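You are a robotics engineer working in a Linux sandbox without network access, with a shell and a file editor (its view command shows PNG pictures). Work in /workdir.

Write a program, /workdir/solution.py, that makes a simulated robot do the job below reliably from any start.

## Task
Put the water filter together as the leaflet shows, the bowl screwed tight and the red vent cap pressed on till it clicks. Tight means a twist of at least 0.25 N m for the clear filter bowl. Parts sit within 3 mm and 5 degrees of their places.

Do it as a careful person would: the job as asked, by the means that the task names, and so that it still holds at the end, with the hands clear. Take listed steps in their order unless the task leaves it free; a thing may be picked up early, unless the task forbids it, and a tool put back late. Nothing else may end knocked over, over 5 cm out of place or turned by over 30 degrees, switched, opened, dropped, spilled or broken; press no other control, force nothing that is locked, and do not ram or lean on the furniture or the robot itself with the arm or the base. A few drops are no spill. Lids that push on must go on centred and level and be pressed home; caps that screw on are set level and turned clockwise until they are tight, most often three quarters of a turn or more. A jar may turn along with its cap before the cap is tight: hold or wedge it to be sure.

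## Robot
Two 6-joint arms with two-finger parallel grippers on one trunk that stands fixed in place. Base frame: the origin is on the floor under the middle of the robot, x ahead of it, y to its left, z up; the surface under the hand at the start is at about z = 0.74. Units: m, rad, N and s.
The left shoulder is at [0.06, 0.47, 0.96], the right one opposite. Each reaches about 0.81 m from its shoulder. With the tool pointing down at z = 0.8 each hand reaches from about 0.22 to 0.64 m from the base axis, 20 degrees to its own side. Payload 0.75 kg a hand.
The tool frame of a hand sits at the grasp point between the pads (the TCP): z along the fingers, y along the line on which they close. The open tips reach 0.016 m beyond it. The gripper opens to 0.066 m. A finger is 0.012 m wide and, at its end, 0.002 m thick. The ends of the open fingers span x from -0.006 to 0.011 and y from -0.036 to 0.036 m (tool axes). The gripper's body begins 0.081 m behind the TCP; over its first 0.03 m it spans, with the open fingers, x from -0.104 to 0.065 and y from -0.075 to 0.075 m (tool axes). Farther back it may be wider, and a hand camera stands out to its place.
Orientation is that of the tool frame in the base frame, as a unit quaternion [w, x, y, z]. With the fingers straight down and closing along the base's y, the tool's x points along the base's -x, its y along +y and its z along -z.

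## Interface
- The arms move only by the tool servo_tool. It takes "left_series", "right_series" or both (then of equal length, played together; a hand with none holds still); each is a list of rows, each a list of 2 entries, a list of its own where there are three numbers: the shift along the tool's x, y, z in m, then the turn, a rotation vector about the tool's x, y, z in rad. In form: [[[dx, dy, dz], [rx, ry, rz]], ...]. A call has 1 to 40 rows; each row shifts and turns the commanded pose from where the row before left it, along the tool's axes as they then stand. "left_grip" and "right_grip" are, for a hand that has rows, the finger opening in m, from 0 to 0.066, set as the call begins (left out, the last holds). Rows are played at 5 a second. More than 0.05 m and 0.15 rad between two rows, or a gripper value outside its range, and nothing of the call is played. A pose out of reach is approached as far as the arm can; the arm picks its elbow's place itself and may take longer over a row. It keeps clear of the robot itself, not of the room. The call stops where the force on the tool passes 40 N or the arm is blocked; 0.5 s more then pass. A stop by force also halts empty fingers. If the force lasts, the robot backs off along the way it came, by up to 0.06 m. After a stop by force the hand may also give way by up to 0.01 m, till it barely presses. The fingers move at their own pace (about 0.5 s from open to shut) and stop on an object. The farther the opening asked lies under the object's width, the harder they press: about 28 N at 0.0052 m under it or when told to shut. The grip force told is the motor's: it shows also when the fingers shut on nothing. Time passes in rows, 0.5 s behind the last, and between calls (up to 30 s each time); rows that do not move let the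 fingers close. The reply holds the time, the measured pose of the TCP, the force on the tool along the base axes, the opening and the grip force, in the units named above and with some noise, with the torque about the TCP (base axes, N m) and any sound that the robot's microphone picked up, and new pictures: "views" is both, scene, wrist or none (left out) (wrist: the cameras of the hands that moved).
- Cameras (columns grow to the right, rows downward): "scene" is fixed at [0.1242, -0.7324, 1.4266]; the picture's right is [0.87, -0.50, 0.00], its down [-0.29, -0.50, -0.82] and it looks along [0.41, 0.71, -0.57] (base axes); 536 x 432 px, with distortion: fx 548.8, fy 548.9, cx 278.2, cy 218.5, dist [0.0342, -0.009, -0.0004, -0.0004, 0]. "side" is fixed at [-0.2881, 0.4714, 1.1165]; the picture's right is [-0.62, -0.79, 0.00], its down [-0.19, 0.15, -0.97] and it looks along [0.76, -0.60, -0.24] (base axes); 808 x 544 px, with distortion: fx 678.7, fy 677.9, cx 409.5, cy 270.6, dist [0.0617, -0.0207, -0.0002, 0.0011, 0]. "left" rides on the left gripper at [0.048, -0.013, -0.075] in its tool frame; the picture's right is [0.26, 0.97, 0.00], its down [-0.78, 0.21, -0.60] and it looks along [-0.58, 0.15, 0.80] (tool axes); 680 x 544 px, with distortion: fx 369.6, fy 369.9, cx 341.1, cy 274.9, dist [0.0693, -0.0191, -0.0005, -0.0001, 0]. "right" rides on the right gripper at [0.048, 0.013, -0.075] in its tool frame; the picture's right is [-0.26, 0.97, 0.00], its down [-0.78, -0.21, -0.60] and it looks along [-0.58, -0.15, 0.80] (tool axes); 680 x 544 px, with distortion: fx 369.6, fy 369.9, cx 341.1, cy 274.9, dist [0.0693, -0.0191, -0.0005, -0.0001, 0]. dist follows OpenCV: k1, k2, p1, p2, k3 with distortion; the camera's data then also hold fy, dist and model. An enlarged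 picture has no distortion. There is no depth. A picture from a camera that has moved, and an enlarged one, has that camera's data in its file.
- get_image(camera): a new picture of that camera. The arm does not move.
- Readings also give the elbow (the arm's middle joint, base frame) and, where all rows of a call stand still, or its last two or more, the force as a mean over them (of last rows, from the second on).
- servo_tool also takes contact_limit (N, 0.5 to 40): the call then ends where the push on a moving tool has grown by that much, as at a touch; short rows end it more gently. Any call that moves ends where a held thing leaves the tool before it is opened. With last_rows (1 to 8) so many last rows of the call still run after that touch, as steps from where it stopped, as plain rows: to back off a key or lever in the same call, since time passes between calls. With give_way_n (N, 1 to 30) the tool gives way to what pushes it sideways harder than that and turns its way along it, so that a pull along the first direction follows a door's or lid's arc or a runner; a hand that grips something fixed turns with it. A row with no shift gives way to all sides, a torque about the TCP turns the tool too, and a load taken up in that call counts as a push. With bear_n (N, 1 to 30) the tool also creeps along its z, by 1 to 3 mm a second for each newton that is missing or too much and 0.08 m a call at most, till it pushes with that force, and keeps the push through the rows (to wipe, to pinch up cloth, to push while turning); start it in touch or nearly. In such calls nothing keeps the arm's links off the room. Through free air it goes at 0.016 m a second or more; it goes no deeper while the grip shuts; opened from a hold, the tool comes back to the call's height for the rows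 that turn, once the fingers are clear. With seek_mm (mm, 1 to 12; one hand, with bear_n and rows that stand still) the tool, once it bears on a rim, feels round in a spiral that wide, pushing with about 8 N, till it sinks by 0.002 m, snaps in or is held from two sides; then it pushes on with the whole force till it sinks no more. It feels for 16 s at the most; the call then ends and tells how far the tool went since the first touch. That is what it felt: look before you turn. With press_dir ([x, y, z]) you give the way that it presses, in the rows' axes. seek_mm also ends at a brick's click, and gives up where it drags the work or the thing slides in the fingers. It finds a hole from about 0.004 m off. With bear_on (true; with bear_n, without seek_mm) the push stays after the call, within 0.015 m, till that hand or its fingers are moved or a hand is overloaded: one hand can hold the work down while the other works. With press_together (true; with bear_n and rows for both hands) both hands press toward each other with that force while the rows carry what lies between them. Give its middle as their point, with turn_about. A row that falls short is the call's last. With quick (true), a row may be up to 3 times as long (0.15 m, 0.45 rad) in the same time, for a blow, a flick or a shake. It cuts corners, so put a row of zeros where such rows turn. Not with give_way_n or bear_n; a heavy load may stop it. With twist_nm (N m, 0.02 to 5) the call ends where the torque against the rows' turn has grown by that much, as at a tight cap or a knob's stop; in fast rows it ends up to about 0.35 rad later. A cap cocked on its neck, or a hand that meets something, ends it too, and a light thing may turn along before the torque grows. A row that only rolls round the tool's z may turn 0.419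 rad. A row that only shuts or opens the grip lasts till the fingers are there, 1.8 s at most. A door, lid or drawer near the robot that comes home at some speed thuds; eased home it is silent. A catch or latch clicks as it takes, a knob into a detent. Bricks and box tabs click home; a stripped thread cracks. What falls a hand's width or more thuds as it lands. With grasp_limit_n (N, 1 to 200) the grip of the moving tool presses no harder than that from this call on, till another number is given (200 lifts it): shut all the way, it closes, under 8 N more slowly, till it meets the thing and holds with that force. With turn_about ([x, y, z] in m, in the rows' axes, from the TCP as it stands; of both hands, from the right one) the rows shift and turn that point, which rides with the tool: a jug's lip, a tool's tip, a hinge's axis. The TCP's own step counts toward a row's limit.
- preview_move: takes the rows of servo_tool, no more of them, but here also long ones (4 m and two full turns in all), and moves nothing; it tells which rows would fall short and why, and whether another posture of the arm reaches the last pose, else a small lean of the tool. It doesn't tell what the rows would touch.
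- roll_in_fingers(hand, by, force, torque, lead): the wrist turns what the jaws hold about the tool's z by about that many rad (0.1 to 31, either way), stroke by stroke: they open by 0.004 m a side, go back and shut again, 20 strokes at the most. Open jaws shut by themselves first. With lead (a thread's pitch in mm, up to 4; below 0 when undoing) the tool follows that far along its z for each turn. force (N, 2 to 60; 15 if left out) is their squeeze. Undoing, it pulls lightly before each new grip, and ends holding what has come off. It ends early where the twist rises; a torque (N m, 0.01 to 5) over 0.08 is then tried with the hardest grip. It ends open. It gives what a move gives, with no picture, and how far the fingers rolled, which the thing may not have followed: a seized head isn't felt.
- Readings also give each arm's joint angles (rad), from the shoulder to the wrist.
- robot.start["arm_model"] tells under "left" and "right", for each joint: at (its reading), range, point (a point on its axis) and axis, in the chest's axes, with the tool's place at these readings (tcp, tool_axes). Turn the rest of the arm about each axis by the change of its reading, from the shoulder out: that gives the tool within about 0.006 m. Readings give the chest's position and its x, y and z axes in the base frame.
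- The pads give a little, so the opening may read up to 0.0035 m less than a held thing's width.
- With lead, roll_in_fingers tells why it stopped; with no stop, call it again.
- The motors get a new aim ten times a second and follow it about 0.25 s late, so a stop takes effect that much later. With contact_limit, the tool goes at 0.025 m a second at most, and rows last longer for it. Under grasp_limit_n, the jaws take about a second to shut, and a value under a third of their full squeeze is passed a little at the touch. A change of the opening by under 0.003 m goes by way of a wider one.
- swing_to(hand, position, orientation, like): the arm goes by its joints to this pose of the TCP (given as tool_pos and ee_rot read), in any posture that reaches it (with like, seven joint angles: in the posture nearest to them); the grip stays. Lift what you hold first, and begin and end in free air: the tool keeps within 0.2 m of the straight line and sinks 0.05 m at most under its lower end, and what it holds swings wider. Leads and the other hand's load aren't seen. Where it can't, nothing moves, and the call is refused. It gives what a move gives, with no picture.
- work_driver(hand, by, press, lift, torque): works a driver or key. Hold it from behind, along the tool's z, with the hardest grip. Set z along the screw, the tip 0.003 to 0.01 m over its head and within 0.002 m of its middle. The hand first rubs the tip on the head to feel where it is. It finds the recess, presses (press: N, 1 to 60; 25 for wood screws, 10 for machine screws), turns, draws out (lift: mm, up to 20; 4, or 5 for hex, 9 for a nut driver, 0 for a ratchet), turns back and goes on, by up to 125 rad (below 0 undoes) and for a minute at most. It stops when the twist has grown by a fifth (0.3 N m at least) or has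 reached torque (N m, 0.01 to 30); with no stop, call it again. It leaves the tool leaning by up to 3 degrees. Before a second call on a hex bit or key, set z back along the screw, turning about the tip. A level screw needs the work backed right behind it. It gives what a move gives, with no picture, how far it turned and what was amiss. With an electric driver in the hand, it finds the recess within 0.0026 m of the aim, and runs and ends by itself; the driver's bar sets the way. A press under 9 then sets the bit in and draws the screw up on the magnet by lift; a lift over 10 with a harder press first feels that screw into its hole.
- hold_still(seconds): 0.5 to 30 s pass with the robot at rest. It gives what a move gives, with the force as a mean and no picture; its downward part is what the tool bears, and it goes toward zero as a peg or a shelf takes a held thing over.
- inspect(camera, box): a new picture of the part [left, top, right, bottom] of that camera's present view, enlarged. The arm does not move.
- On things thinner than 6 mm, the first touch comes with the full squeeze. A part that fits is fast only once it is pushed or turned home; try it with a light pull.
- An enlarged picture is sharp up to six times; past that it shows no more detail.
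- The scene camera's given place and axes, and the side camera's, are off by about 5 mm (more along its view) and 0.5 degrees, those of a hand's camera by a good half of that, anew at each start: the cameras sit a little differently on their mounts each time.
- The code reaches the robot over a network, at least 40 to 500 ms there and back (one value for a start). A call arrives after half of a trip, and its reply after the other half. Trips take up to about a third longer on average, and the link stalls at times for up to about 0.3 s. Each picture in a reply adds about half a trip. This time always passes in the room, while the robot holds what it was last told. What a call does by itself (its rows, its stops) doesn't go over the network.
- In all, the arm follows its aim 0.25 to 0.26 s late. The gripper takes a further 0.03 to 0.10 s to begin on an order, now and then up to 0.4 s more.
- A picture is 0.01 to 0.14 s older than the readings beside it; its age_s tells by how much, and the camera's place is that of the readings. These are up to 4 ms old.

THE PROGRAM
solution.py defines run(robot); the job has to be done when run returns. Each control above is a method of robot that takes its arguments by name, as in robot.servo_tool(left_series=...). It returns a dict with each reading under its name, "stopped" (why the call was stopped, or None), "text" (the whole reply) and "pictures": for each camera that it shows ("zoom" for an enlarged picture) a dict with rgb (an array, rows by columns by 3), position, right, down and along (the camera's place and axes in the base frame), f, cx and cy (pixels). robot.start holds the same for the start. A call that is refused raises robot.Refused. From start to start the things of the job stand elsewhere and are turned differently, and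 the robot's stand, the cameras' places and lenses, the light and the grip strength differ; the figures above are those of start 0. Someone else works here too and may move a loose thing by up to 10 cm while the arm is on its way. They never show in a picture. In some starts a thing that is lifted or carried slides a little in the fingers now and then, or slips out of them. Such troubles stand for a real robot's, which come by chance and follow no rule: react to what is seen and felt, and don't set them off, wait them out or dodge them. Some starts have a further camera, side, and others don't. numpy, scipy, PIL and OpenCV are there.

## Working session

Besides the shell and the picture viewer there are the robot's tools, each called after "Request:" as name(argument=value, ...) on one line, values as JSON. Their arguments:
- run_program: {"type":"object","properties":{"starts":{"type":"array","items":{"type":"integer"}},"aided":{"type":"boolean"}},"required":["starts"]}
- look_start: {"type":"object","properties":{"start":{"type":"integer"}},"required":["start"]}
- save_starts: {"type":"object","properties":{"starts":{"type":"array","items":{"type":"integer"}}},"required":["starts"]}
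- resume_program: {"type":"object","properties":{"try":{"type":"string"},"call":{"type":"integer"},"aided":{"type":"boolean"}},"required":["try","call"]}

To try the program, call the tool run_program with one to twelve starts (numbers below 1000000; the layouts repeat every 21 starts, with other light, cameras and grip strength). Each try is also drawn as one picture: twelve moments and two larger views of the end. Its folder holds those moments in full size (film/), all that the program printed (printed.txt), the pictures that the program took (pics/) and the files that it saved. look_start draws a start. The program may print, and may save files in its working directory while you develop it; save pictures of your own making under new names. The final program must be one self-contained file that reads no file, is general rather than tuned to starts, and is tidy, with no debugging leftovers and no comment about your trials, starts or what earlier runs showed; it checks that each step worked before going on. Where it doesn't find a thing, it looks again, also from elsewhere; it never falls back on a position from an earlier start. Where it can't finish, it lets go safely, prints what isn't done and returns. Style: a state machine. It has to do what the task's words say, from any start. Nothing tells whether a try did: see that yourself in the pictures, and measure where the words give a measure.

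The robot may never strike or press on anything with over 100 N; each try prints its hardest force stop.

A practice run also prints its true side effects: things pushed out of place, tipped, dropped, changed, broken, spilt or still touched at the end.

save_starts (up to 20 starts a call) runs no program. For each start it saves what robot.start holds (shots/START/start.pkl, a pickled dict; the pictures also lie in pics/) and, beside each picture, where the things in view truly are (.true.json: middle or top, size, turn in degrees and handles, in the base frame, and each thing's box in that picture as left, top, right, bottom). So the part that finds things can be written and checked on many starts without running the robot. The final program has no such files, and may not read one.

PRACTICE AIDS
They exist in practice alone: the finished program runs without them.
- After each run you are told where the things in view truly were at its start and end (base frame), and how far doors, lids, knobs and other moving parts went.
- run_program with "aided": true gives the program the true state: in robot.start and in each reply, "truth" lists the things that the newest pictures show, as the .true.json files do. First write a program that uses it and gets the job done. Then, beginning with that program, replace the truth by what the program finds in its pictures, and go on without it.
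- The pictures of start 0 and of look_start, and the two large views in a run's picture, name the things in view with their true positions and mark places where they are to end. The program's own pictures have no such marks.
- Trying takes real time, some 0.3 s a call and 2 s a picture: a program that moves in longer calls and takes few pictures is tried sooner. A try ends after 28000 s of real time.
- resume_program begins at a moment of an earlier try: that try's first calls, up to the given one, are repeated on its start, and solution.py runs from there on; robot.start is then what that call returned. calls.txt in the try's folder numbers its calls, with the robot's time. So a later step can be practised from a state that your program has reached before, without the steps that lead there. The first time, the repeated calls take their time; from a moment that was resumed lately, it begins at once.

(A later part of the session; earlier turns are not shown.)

```bash
cd /workdir && mkdir -p bak/054 && cp src/*.py bak/054/ && wc -l src/*.py
```

```text
   249 src/1_base.py
   281 src/2_vision.py
   395 src/3_scene.py
   190 src/4_arm.py
   393 src/5_room.py
   178 src/6_cell.py
   589 src/7_job.py
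   208 src/debug.py
   225 src/v0.py
  2708 total
```

```bash
cd /workdir && cat src/7_job.py
```

```text
# ---------------------------------------------------------------- the job

# Where else a hand's camera looks for a missing thing: x, y to its own side, z, azimuth and lean.
LOOKOUTS = [(0.28, 0.20, 1.02, 0, -15), (0.44, 0.30, 0.99, -65, 10), (0.30, 0.34, 1.0, 20, 0), (0.40, 0.14, 1.02, -10, 5)]
MOVED_ON_TABLE = np.array([0.0, 0.0, 0.0, 0.008, 0.008, 0.0])
SLID_IN_HAND = np.array([0.12, 0.12, 1e-4, 0.003, 0.003, 0.005])
LEFT_ON_HEAD = np.array([0.03, 0.03, 1e-4, 0.001, 0.001, 0.003])
TIGHT_TWIST, AIMED_TWIST = 0.25, 0.38
MOST_SETBACKS, MOST_ROUNDS = 14, 40


class Job:
    """The state machine. Each state is a method that does one step, checks it and returns the next state."""

    def __init__(self, robot):
        self.cell = Cell(robot)
        self.scene = self.cell.scene
        self.to_do = list(PARTS)
        self.fallen = set()
        self.plan = NO_PLAN
        self.rounds = self.presses = 0
        self.pickup = self.taken = None
        self.turned = self.twist = 0.0

    def run(self):
        state, setbacks = self.begin, 0
        while state:
            try:
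                state = state()
            except (Trouble, self.cell.robot.Refused) as trouble:
                print("Setback: %s." % trouble)
                setbacks += 1
                state = self.recover if setbacks < MOST_SETBACKS else self.give_up

    # -------- what the states share

    @property
    def arm(self):
        return self.cell.arms[self.plan.hand]

    @property
    def tool(self):
        return self.scene.pose_of(self.plan.hand)

    @property
    def title(self):
        return SHAPES[self.plan.name].title

    def holds_part(self):
        width = HOLDS[self.plan.name].width
        return abs(self.arm.opening - width) < min(0.5 * width, 0.005)

    def is_loaded(self):
        name, hand = self.plan.name, self.plan.hand
        return name in self.scene.anchors and self.scene.parent(name) == hand and self.holds_part()

    def snapped(self):
        """Whether the cap was heard to snap on, and has not been heard to pop off since."""
        heard = " ".join(self.cell.sounds)
        return max(heard.rfind("snap"), heard.rfind("click")) > heard.rfind("pop")

    def standing(self, names):
        return [name for name in names if name in self.scene.anchors and name not in self.fallen]

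    def above_head(self, height):
        return apply(self.scene.pose_of("head"), height * UP)

    def on_head(self, name):
        """The pose of a part in the head's frame."""
        return inverse(self.scene.pose_of("head")) @ self.scene.pose_of(name)

    def stands_at(self, name, height):
        frame = self.on_head(name)
        return norm(frame[:3, 3] - height * UP) < 2.5 * MM and tilt_of(frame) < 4 * DEG

    def underside(self):
        """How far the lowest point of the part is above the table."""
        return lowest(SHAPES[self.plan.name].pieces[:1], self.scene.pose_of(self.plan.name)) - TABLE_Z

    def carrying(self, frame, rise):
        """The tool's pose that brings the held part to some height above a pose."""
        return bringing(self.scene.local(self.plan.name), shifted(frame, rise * UP), self.plan.place_azimuth)

    def over_head(self, height, back=0.0):
        return shifted(self.carrying(self.scene.pose_of("head"), height), -back * heading(self.plan.place_azimuth))

    def hover(self, height, tolerance):
        self.cell.settle(self.plan.hand, self.over_head(height), tolerance, self.scene.local(self.plan.name)[:3, 3])

    def find_bearings(self, view):
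        """Refine where a view's camera is from the assembly in it."""
        fitted = [name for name in PARTS if name not in self.to_do]
        for name in ["head"] + (["bowl"] if "bowl" in fitted else fitted[1:]):
            self.scene.observe(view, name, surprise=4.0)
        return view

    def own_view(self):
        return self.find_bearings(self.cell.look(self.plan.hand))

    def close_views(self, cameras, name):
        """Enlarged views of the assembly and a part, from those of the cameras that have both in sight."""
        return [self.find_bearings(view) for view in self.cell.close_ups(cameras, "head", name)]

    def side_views(self):
        return self.close_views([other_hand(self.plan.hand)], self.plan.name)

    def see_load(self, from_side=False):
        """Check that the part is still held, and see how it sits in the fingers. Returns whether it was seen."""
        name, hand = self.plan.name, self.plan.hand
        views = [self.own_view()]
        if not self.holds_part():
            raise Trouble("the %s has slipped out of the fingers" % self.title)
        self.scene.loosen(name, 0.25 * IN_HAND)
        seen = self.scene.observe(views[0], name, surprise=3.5)
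        if from_side or not seen:
            views += self.side_views()
        if seen:
            for view in views[1:]:
                self.scene.track(view, name, SLID_IN_HAND)
            return True
        pad = MM * np.array(HOLDS[name].pad) * [1, self.plan.side, 1]
        slid = [(about(pad, about_y(pivot * DEG)) @ self.taken @ pose(None, -slide * SHAPES[name].height * UP), SLID_IN_HAND)
                for pivot in (0, -18, 18, -36, 36) for slide in (0.0, 0.15, 0.3, 0.45)]
        return self.scene.recognise(views, name, [(self.scene.local(name), IN_HAND)] + slid, hand)

    def look_at_load(self, from_side=False):
        """Make sure that the part still sits well enough in the fingers to be fitted."""
        if not self.see_load(from_side):
            raise Trouble("the %s is not seen where it was taken" % self.title)
        slip = inverse(self.taken) @ self.scene.local(self.plan.name)
        held = HOLDS[self.plan.name].height * MM * UP
        if tilt_of(slip) > 14 * DEG or norm(apply(slip, held) - held) > 0.009:
            raise Trouble("the %s has slid in the fingers" % self.title)

    def let_go(self, frame, sigma, parent=None):
        """Open the fingers, note where the part was left, and draw the hand back."""
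        name = self.plan.name
        self.arm.follow([self.arm.joints], **{self.plan.hand + "_grip": HOLDS[name].opening})
        self.arm.grip(HOLDS[name].opening)
        self.scene.put(name, frame, sigma, parent)
        self.cell.move_freely(self.plan.hand, backed(self.tool, 0.08 if name == "bowl" else 0.06))

    def take_in(self, views):
        """Bring the head and the loose parts up to date with some views. Returns what is missing."""
        for name in ["head"] + self.to_do:
            known = name in self.scene.anchors
            if known and (any([self.scene.observe(view, name) for view in views]) or name == "head"):
                continue
            last_seen = self.scene.pose_of(name) if known else None
            if (find_fallen if name in self.fallen else find_upright)(self.scene, views, name):
                for view in views:
                    self.scene.observe(view, name)
            elif known:
                self.scene.put(name, last_seen, ON_TABLE)
        return [name for name in ["head"] + self.to_do if name not in self.scene.anchors]

    def plan_rescue(self, name, frame):
        """Plan to take up a part that has come to rest in a wrong pose, and to stand it on the table."""
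        self.scene.put(name, frame, 0.3 * ASKEW)
        self.plan = plan_with_room(plan_righting, self.scene, name, self.standing(self.to_do))
        if self.plan is NO_PLAN:
            raise Trouble("no hand can get at the %s where it has come to rest" % SHAPES[name].title)

    # -------- finding and choosing

    def begin(self):
        for hand in HANDS:
            self.cell.park(hand)
        views = self.cell.first_views + [self.cell.look(hand) for hand in HANDS]
        find_leaflet(self.scene, views)
        missing = self.take_in(views)
        find_leaflet(self.scene, views)  # The things just found have told where the cameras truly are.
        return self.survey if missing else self.choose

    def survey(self):
        self.plan = NO_PLAN
        return self.search if self.take_in(self.cell.look_all()) else self.choose

    def search(self):
        """Look from other places until nothing is missing."""
        for (x, y, z, azimuth, lean), hand in product(LOOKOUTS, HANDS):
            arm = self.cell.arms[hand]
            goal = pose(leaning(arm.side * azimuth * DEG, lean * DEG), [x, arm.side * y, z])
            self.cell.park(other_hand(hand))
            if strain(arm, goal) < np.inf and Room(self.scene, hand, WIDE_OPEN).clearance(goal) > 0.02:
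                self.cell.travel(hand, goal, WIDE_OPEN)
                views = [self.cell.look(hand), self.cell.look("scene")]
                if "head" not in self.scene.anchors:
                    find_leaflet(self.scene, self.cell.first_views + views)
                if not self.take_in(views):
                    break
        self.fallen |= set(self.to_do[:1]) - set(self.scene.anchors)
        for name in ("head", self.to_do[0]):
            if name not in self.scene.anchors:
                raise Trouble("the %s is not to be seen" % SHAPES[name].title)
        return self.choose

    def choose(self):
        name = self.to_do[0]
        self.rounds += 1
        if self.rounds > MOST_ROUNDS:
            return self.give_up
        if self.fallen & set(self.scene.anchors):
            return self.examine_fallen
        if name == "ring" and round_a_pipe(self.scene):
            return self.examine_ring
        self.plan = plan_next(self.scene, name, self.standing(self.to_do[1:]))
        if self.plan is NO_PLAN:
            self.scene.forget(name)
            raise Trouble("no hand can get at the %s" % SHAPES[name].title)
        return self.approach

    def examine_ring(self):
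        """Look closely at a ring that seems chained to a pipe. Only force would get it off."""
        if not any([self.scene.observe(view, "ring") for view in self.close_views(self.cell.casts, "ring")]):
            self.scene.forget("ring")
            raise Trouble("the ring is not where it seemed to be")
        if not round_a_pipe(self.scene):
            return self.choose
        print("The seal ring lies round a pipe that is fixed at both ends, and cannot be taken off it.")
        return self.give_up

    def examine_fallen(self):
        """See closely how a part has come to rest and, unless it stands on the table, plan to stand it up."""
        name = min(self.fallen & set(self.scene.anchors), key=PARTS.index)
        views = self.cell.close_ups(self.cell.casts, name)
        if not find_fallen(self.scene, views, name):
            return self.search
        frame = self.scene.pose_of(name)
        if name in MARKED_END and seems_reversed(self.scene, views, name):
            frame = frame @ pose(about_y(np.pi), SHAPES[name].height * UP)
        if tilt_of(frame) < 10 * DEG and frame[2, 3] < TABLE_Z + 0.005:
            self.fallen.remove(name)
            self.scene.put(name, let_down(name, frame), 0.3 * ON_TABLE)
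            return self.choose
        self.plan_rescue(name, frame)
        return self.approach

    # -------- taking and carrying

    def approach(self):
        """Bring the open fingers round the part, looking at it on the way."""
        name, hand = self.plan.name, self.plan.hand
        self.pickup = self.scene.pose_of(name)[:3, 3]
        slack = ASKEW if name in self.fallen else MOVED_ON_TABLE

        def grasp():
            return holding(name, self.scene.pose_of(name), self.plan.pick_azimuth, self.plan.lean, self.plan.side)

        def look():
            if not self.scene.track(self.own_view(), name, slack):
                self.scene.forget(name)
                raise Trouble("the %s is not where it was" % self.title)
            if norm(self.scene.pose_of(name)[:3, 3] - self.pickup) > 0.015:
                raise Trouble("the %s stands elsewhere than was planned for" % self.title)

        self.cell.park(other_hand(hand))
        self.cell.travel(hand, standing_off(name, grasp(), self.plan.steep), HOLDS[name].opening)
        self.scene.loosen(name, 0.15 * slack)
        look()
        self.cell.settle(hand, backed(grasp(), 0.085 if name == "bowl" else 0.03, self.plan.steep), 2 * MM)
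        look()
        self.cell.settle(hand, grasp(), 1.3 * MM)
        return self.lift

    def lift(self):
        name, hand = self.plan.name, self.plan.hand
        self.arm.grip(0.0)
        self.cell.sounds.clear()
        self.presses = 0
        if not self.holds_part():
            raise Trouble("the fingers did not close on the %s" % self.title)
        local = inverse(self.tool) @ self.scene.pose_of(name)
        squared = turn_between(local[:3, 2], unit(local[:3, 2] * [1, 0, 1]))
        self.taken = about(MM * np.array(HOLDS[name].pad) * [1, 0, 1], squared) @ local
        self.scene.put(name, self.taken, IN_HAND * [1, 1, 1, 2, 2, 2] if name == "ring" else IN_HAND, hand)
        self.cell.move_freely(hand, shifted(self.tool, 0.03 * UP))
        self.look_at_load()
        return self.carry if self.plan.rest is None else self.set_down

    def set_down(self):
        """Take the held part clear of the assembly, and put it down on the table."""
        name, hand, rest = self.plan.name, self.plan.hand, self.plan.rest
        if norm(self.on_head(name)[:2, 3]) < 0.03:
            self.cell.move_freely(hand, shifted(self.tool, max(ENTRIES[name] + 0.015 - self.underside(), 0.005) * UP), step=0.006)
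        if self.cell.miss(hand, self.carrying(rest, 0.0)) > 0.02:
            self.cell.travel(hand, self.carrying(rest, 0.03))
            self.see_load()
        if self.underside() > 0.01:
            self.cell.settle(hand, self.carrying(rest, 0.008), 2 * MM)
        self.cell.move(hand, shifted(self.carrying(rest, -0.002), self.arm.bias), step=0.003)
        self.let_go(let_down(name, self.scene.pose_of(name)), 0.3 * ON_TABLE)
        if not self.scene.track(self.cell.look(hand), name, MOVED_ON_TABLE):
            self.scene.forget(name)
        return self.survey

    def carry(self):
        """Bring the held part over the assembly, and line it up by what the hands' cameras see of both."""
        top = ENTRIES[self.plan.name]
        self.cell.travel(self.plan.hand, self.over_head(top + 0.014, 0.07))
        self.look_at_load()
        self.hover(top + 0.012, 2 * MM)
        self.look_at_load(from_side=True)
        return {"ring": self.fit_ring, "bowl": self.fit_bowl, "cap": self.fit_cap}.get(self.plan.name, self.fit_cartridge)

    # -------- fitting

    def enter(self, top, depth, needed):
        """Lower the held part over something that ends at a height.

        Each landing on the rim rules out a patch of places for the opening; the next try aims at the likeliest one left.
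        """
        name, hand = self.plan.name, self.plan.hand
        axes = about_z(self.plan.place_azimuth)[:, :2]
        offsets = MM * np.stack(np.meshgrid(*[np.arange(-4, 4.1, 0.25)] * 2), -1)
        belief = (1 + ((offsets / [1.2 * MM, 0.8 * MM]) ** 2).sum(-1) / 4) ** -3
        self.hover(top + 0.006, 0.9 * MM)
        for _ in range(14):
            aim = offsets.reshape(-1, 2)[cv2.GaussianBlur(belief, (0, 0), 3).argmax()]
            shift = self.arm.bias + axes @ aim
            self.cell.move(hand, shifted(self.over_head(top + 0.01), shift), shifted(self.over_head(top - depth), shift), step=0.003)
            self.look_at_load(from_side=True)
            landed = axes.T @ (self.scene.pose_of(name)[:3, 3] - self.above_head(top))
            if self.on_head(name)[2, 3] < top - needed and norm(landed) < (1.2 * MM if name == "ring" else 4 * MM):
                return
            belief *= 1 - 0.85 * np.exp(-(np.linalg.norm(offsets - landed, axis=-1) / MM) ** 4)
            self.arm.bias = np.clip(self.arm.bias + 0.4 * axes @ (aim - landed), -5 * MM, 5 * MM)
        raise Trouble("the %s does not go on" % self.title)

    def leave_on_head(self, height):
        self.let_go(pose(None, height * UP), LEFT_ON_HEAD, "head")

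    def seen_at(self, height):
        """Whether the hands' cameras show the part level on the head at a height. If so, it is noted there."""
        name = self.plan.name
        views = [self.own_view()] + self.side_views()
        if not any([self.scene.observe(view, name) for view in views]) or not self.stands_at(name, height):
            return False
        self.scene.put(name, pose(None, height * UP), ON_HEAD, "head")
        return True

    def fit_ring(self):
        """The finger inside the ring cannot follow it down the neck, so the ring slides the rest of the way."""
        self.hover(NECK_TOP + 0.01, 1.5 * MM)
        self.look_at_load(from_side=True)
        self.enter(NECK_TOP, 0.002, 0.0)
        self.leave_on_head(SEATS["ring"])
        return self.check

    def fit_cartridge(self):
        seat = SEATS[self.plan.name]
        self.enter(TUBE_TOP, 0.009, 0.0035)
        self.cell.move(self.plan.hand, shifted(self.over_head(seat - 0.002), self.arm.bias), step=0.006)
        self.leave_on_head(seat)
        return self.check

    def fit_bowl(self):
        self.hover(TUBE_TOP - 0.002, 1.2 * MM)
        self.hover(NECK_TOP + 0.012, 1.5 * MM)
        self.look_at_load(from_side=True)
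        self.enter(NECK_TOP, 0.009, 0.004)
        self.turned = self.twist = 0.0
        self.leave_on_head(THREAD_START)
        if not self.seen_at(THREAD_START):
            raise Trouble("the bowl does not sit level on the neck")
        return self.screw

    def round_bowl(self, azimuth):
        """The tool's pose with the fingers round the bowl, as deep as that has been screwed."""
        height = max(THREAD_START - THREAD_PITCH * self.turned / (2 * np.pi), SEATS["bowl"])
        return turning(self.above_head(height), azimuth, self.plan.lean)

    def reach_round_bowl(self, plan):
        """Bring the open fingers round the bowl on its neck. Strokes go from the pick to the place azimuth."""
        if plan is NO_PLAN:
            raise Trouble("no hand can turn the bowl")
        self.plan = plan
        goal = self.round_bowl((plan.pick_azimuth + plan.place_azimuth) / 2)
        if self.cell.miss(plan.hand, goal) > 0.03:
            self.cell.park(other_hand(plan.hand))
            self.cell.travel(plan.hand, backed(goal, 0.075), WIDE_OPEN)
            self.scene.observe(self.own_view(), "bowl", surprise=4.0)
        self.cell.settle(plan.hand, self.round_bowl((plan.pick_azimuth + plan.place_azimuth) / 2), 2 * MM)

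    def grip_bowl(self):
        """Swing the open fingers back to where a stroke begins, and shut them. Returns the tool's pose."""
        first = self.plan.pick_azimuth
        azimuth = first - wrap(first - azimuth_of(self.tool[:3, 2]))
        swing = np.linspace(azimuth, first, int(abs(first - azimuth) / (6 * DEG)) + 2)
        if not self.arm.synced:
            self.arm.sync()
        self.cell.sweep(self.plan.hand, [self.round_bowl(azimuth) for azimuth in swing])
        self.arm.grip(0.0)
        if not self.holds_part():
            raise Trouble("the fingers did not close on the bowl")
        return self.tool

    def turn_bowl(self, start, angles, sink=0.0, **options):
        """Turn the gripping hand clockwise from a pose, through some angles. Returns by how much it fell short."""
        before = self.tool
        goals = [shifted(about(self.above_head(0.0), about_z(-angle)) @ start, -sink * ramp(angle, 0, 25 * DEG) * UP) for angle in angles]
        self.cell.sweep(self.plan.hand, goals, **options)
        self.turned -= turn_vector(self.tool[:3, :3] @ before[:3, :3].T)[2]
        return turn_vector(self.tool[:3, :3] @ goals[-1][:3, :3].T)[2]

    def release_bowl(self):
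        self.arm.push(0.0, **{self.plan.hand + "_grip": WIDE_OPEN})

    def screw(self):
        """Turn the bowl stroke by stroke, until it resists or is near the end of its thread."""
        self.reach_round_bowl(plan_strokes(self.scene, 1.0, np.pi))
        short = 0.0
        while short < 2 * DEG and self.turned < THREAD_LENGTH - 20 * DEG:
            angle = min(self.plan.pick_azimuth - self.plan.place_azimuth, THREAD_LENGTH - 12 * DEG - self.turned)
            angles = np.linspace(0, angle, round(angle / (4 * DEG)) + 1)[1:]
            short = self.turn_bowl(self.grip_bowl(), angles, sink=0.003, twist_nm=AIMED_TWIST)
            self.release_bowl()
        return self.tighten

    def tighten(self):
        """Turn on in small steps. The soft joints act as a spring: how far the hand falls short measures the twist."""
        self.reach_round_bowl(plan_strokes(self.scene, 12.0, 45 * DEG))
        for _ in range(8):
            start, twists = self.grip_bowl(), [0.0]
            for angle in np.arange(4 * DEG, self.plan.pick_azimuth - self.plan.place_azimuth, 4 * DEG):
                short = self.turn_bowl(start, [angle - 2 * DEG, angle])
                if not self.arm.synced:
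                    break
                twists.append(short / self.arm.give())
                self.twist = max(self.twist, np.mean(twists[-2:]))
                if self.twist > AIMED_TWIST:
                    break
            self.release_bowl()
            if self.twist > AIMED_TWIST:
                break
            if max(twists) < 0.5 * TIGHT_TWIST and self.turned < THREAD_LENGTH - 20 * DEG:
                return self.screw
        if self.twist < TIGHT_TWIST:
            raise Trouble("the bowl turns without getting tight")
        self.leave_on_head(SEATS["bowl"])
        return self.check

    def press_cap(self):
        """Press harder and harder, until the cap clicks."""
        for force in (5, 8, 12, 16, 21):
            if not self.snapped():
                self.arm.push(force)

    def fit_cap(self):
        self.enter(ENTRIES["cap"], 0.007, 0.003)
        if not self.snapped():
            self.cell.move(self.plan.hand, shifted(self.over_head(SEATS["cap"] - 0.002), self.arm.bias), step=0.003)
        self.press_cap()
        self.arm.push(1.0, **{self.plan.hand + "_grip": HOLDS["cap"].opening})
        self.leave_on_head(SEATS["cap"])
        return self.check

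    def check(self):
        """See that the part just left on the head is at home."""
        if not self.seen_at(SEATS[self.plan.name]):
            raise Trouble("the %s is not seen in its place" % self.title)
        return self.tick_off

    def tick_off(self):
        if self.plan.name == "cap" and not self.snapped():
            raise Trouble("the cap has not clicked on")
        self.to_do.remove(self.plan.name)
        self.fallen.discard(self.plan.name)
        print("Fitted: %s." % self.title)
        self.plan = NO_PLAN
        return self.survey if self.to_do else self.finish

    # -------- setbacks and the end

    def recover(self):
        """Choose a way on, by where the part of the failed step is."""
        name, hand = self.plan.name, self.plan.hand
        if hand is None:
            return self.survey
        parent = self.scene.parent(name) if name in self.scene.anchors else None
        if parent and norm(self.scene.pose_of(name)[:3, 3] - self.pickup) > 0.05:
            self.scene.mishaps.append((hand, self.above_head(0.0), self.plan.place_azimuth))
        else:
            self.scene.mishaps.append((hand, self.pickup, self.plan.pick_azimuth))
        if self.is_loaded():
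            return self.put_back
        if parent or sum(norm(place - self.pickup) < 0.02 for _, place, _ in self.scene.mishaps) > 1:
            self.fallen.add(name)
        if parent == hand:
            self.scene.forget(name)
        self.withdraw()
        return self.review if parent and name == self.to_do[0] else self.survey

    def withdraw(self):
        """Open the fingers, and take the hand up and away."""
        hand = self.plan.hand
        self.arm.push(0.0, **{hand + "_grip": max(HOLDS[self.plan.name].opening, min(self.arm.opening, WIDE_OPEN))})
        self.cell.move(hand, backed(self.tool, 0.03, steep=True))
        self.cell.park(hand)

    def put_back(self):
        """Choose where to put the held part down, so as to take it afresh."""
        name, hand = self.plan.name, self.plan.hand
        if self.underside() < 0.035 and norm(self.on_head(name)[:2, 3]) > 0.065:
            azimuth, rest = azimuth_of(self.tool[:3, 1]) - 90 * DEG, let_down(name, self.scene.pose_of(name))
        else:
            room = Room(self.scene, hand, HOLDS[name].opening, other_arm=False)
            _, azimuth, rest = best_rest(room, name, self.scene.local(name), free_rests(self.scene, name))
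        if rest is None:
            raise Trouble("there is no place to put the %s down" % self.title)
        self.plan = replace(self.plan, place_azimuth=azimuth, rest=rest)
        return self.set_down

    def review(self):
        """See whether the part that was let go or lost is on the head, and whether it is at home there."""
        name = self.plan.name
        self.scene.put(name, pose(None, ENTRIES[name] * UP), LEFT_ON_HEAD, "head")
        self.cell.park(other_hand(self.plan.hand))
        views = self.close_views(self.cell.casts, name)
        highest = NECK_TOP if name in ("ring", "bowl") else ENTRIES[name]
        frames = [pose(None, height * UP) for height in np.arange(SEATS[name], highest + 0.004, 0.005)]
        if name == "ring":
            frames += [resting(name, 35 * MM * UP, azimuth * DEG, 18 * DEG) for azimuth in range(0, 360, 45)]
        guesses = [(frame, LEFT_ON_HEAD * [2, 2, 1, 2, 2, 1]) for frame in frames]
        if not self.scene.recognise(views, name, guesses, "head"):
            self.scene.forget(name)
            return self.survey
        if self.stands_at(name, SEATS[name]) and {"bowl": self.twist >= TIGHT_TWIST, "cap": self.snapped()}.get(name, True):
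            self.scene.put(name, pose(None, SEATS[name] * UP), ON_HEAD, "head")
            return self.tick_off
        if tilt_of(self.on_head(name)) > 10 * DEG or self.presses >= 2:
            self.plan_rescue(name, self.scene.pose_of(name))
            return self.approach
        if name != "bowl":
            return self.press_home
        self.turned = max(THREAD_START - self.on_head(name)[2, 3] - 1.5 * MM, 0.0) / THREAD_PITCH * 2 * np.pi
        self.twist = 0.0
        return self.screw

    def press_home(self):
        """Push a part that has stuck on its way down with both fingertips."""
        name = self.plan.name
        self.presses += 1
        plan = plan_press(self.scene, name)
        if plan is NO_PLAN:
            raise Trouble("no hand can press the %s down" % self.title)
        self.plan = plan
        frame = self.on_head(name)
        clear = max(frame[2, 3] + SHAPES[name].radius * np.sin(tilt_of(frame)), NECK_TOP - SHAPES[name].height) + 0.008

        def over(height):
            return pressing(name, self.above_head(height), plan.place_azimuth, plan.lean)

        self.cell.park(other_hand(plan.hand))
        self.cell.travel(plan.hand, over(clear + 0.012), PRESS_OPENINGS[name])
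        self.own_view()
        self.cell.settle(plan.hand, over(clear), 0.8 * MM, FINGERTIP)
        self.cell.move(plan.hand, shifted(over(SEATS[name] - 0.002), self.arm.bias), step=0.003)
        if name == "cap":
            self.press_cap()
        elif self.cell.miss(plan.hand, over(SEATS[name]), FINGERTIP) > 2 * MM:
            self.arm.push(10.0)
            self.cell.move(plan.hand, shifted(over(SEATS[name] - 0.002), self.arm.bias), step=0.003)
        self.scene.put(name, pose(None, SEATS[name] * UP), LEFT_ON_HEAD, "head")
        self.cell.move_freely(plan.hand, over(clear), step=0.006)
        self.cell.move_freely(plan.hand, backed(self.tool, 0.05))
        return self.check

    def finish(self):
        for hand in HANDS:
            self.cell.park(hand)
        print("The filter is put together.")

    def give_up(self):
        """Put down what is held, take the hands away and tell what is left."""
        with suppress(Trouble, self.cell.robot.Refused):
            if self.is_loaded():
                self.put_back()
                self.set_down()
        with suppress(Trouble, self.cell.robot.Refused):
            if self.plan.hand:
                self.withdraw()
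        print("Not done: %s." % (", ".join(SHAPES[name].title for name in self.to_do) or "taking the hands away"))


def run(robot):
    Job(robot).run()
```

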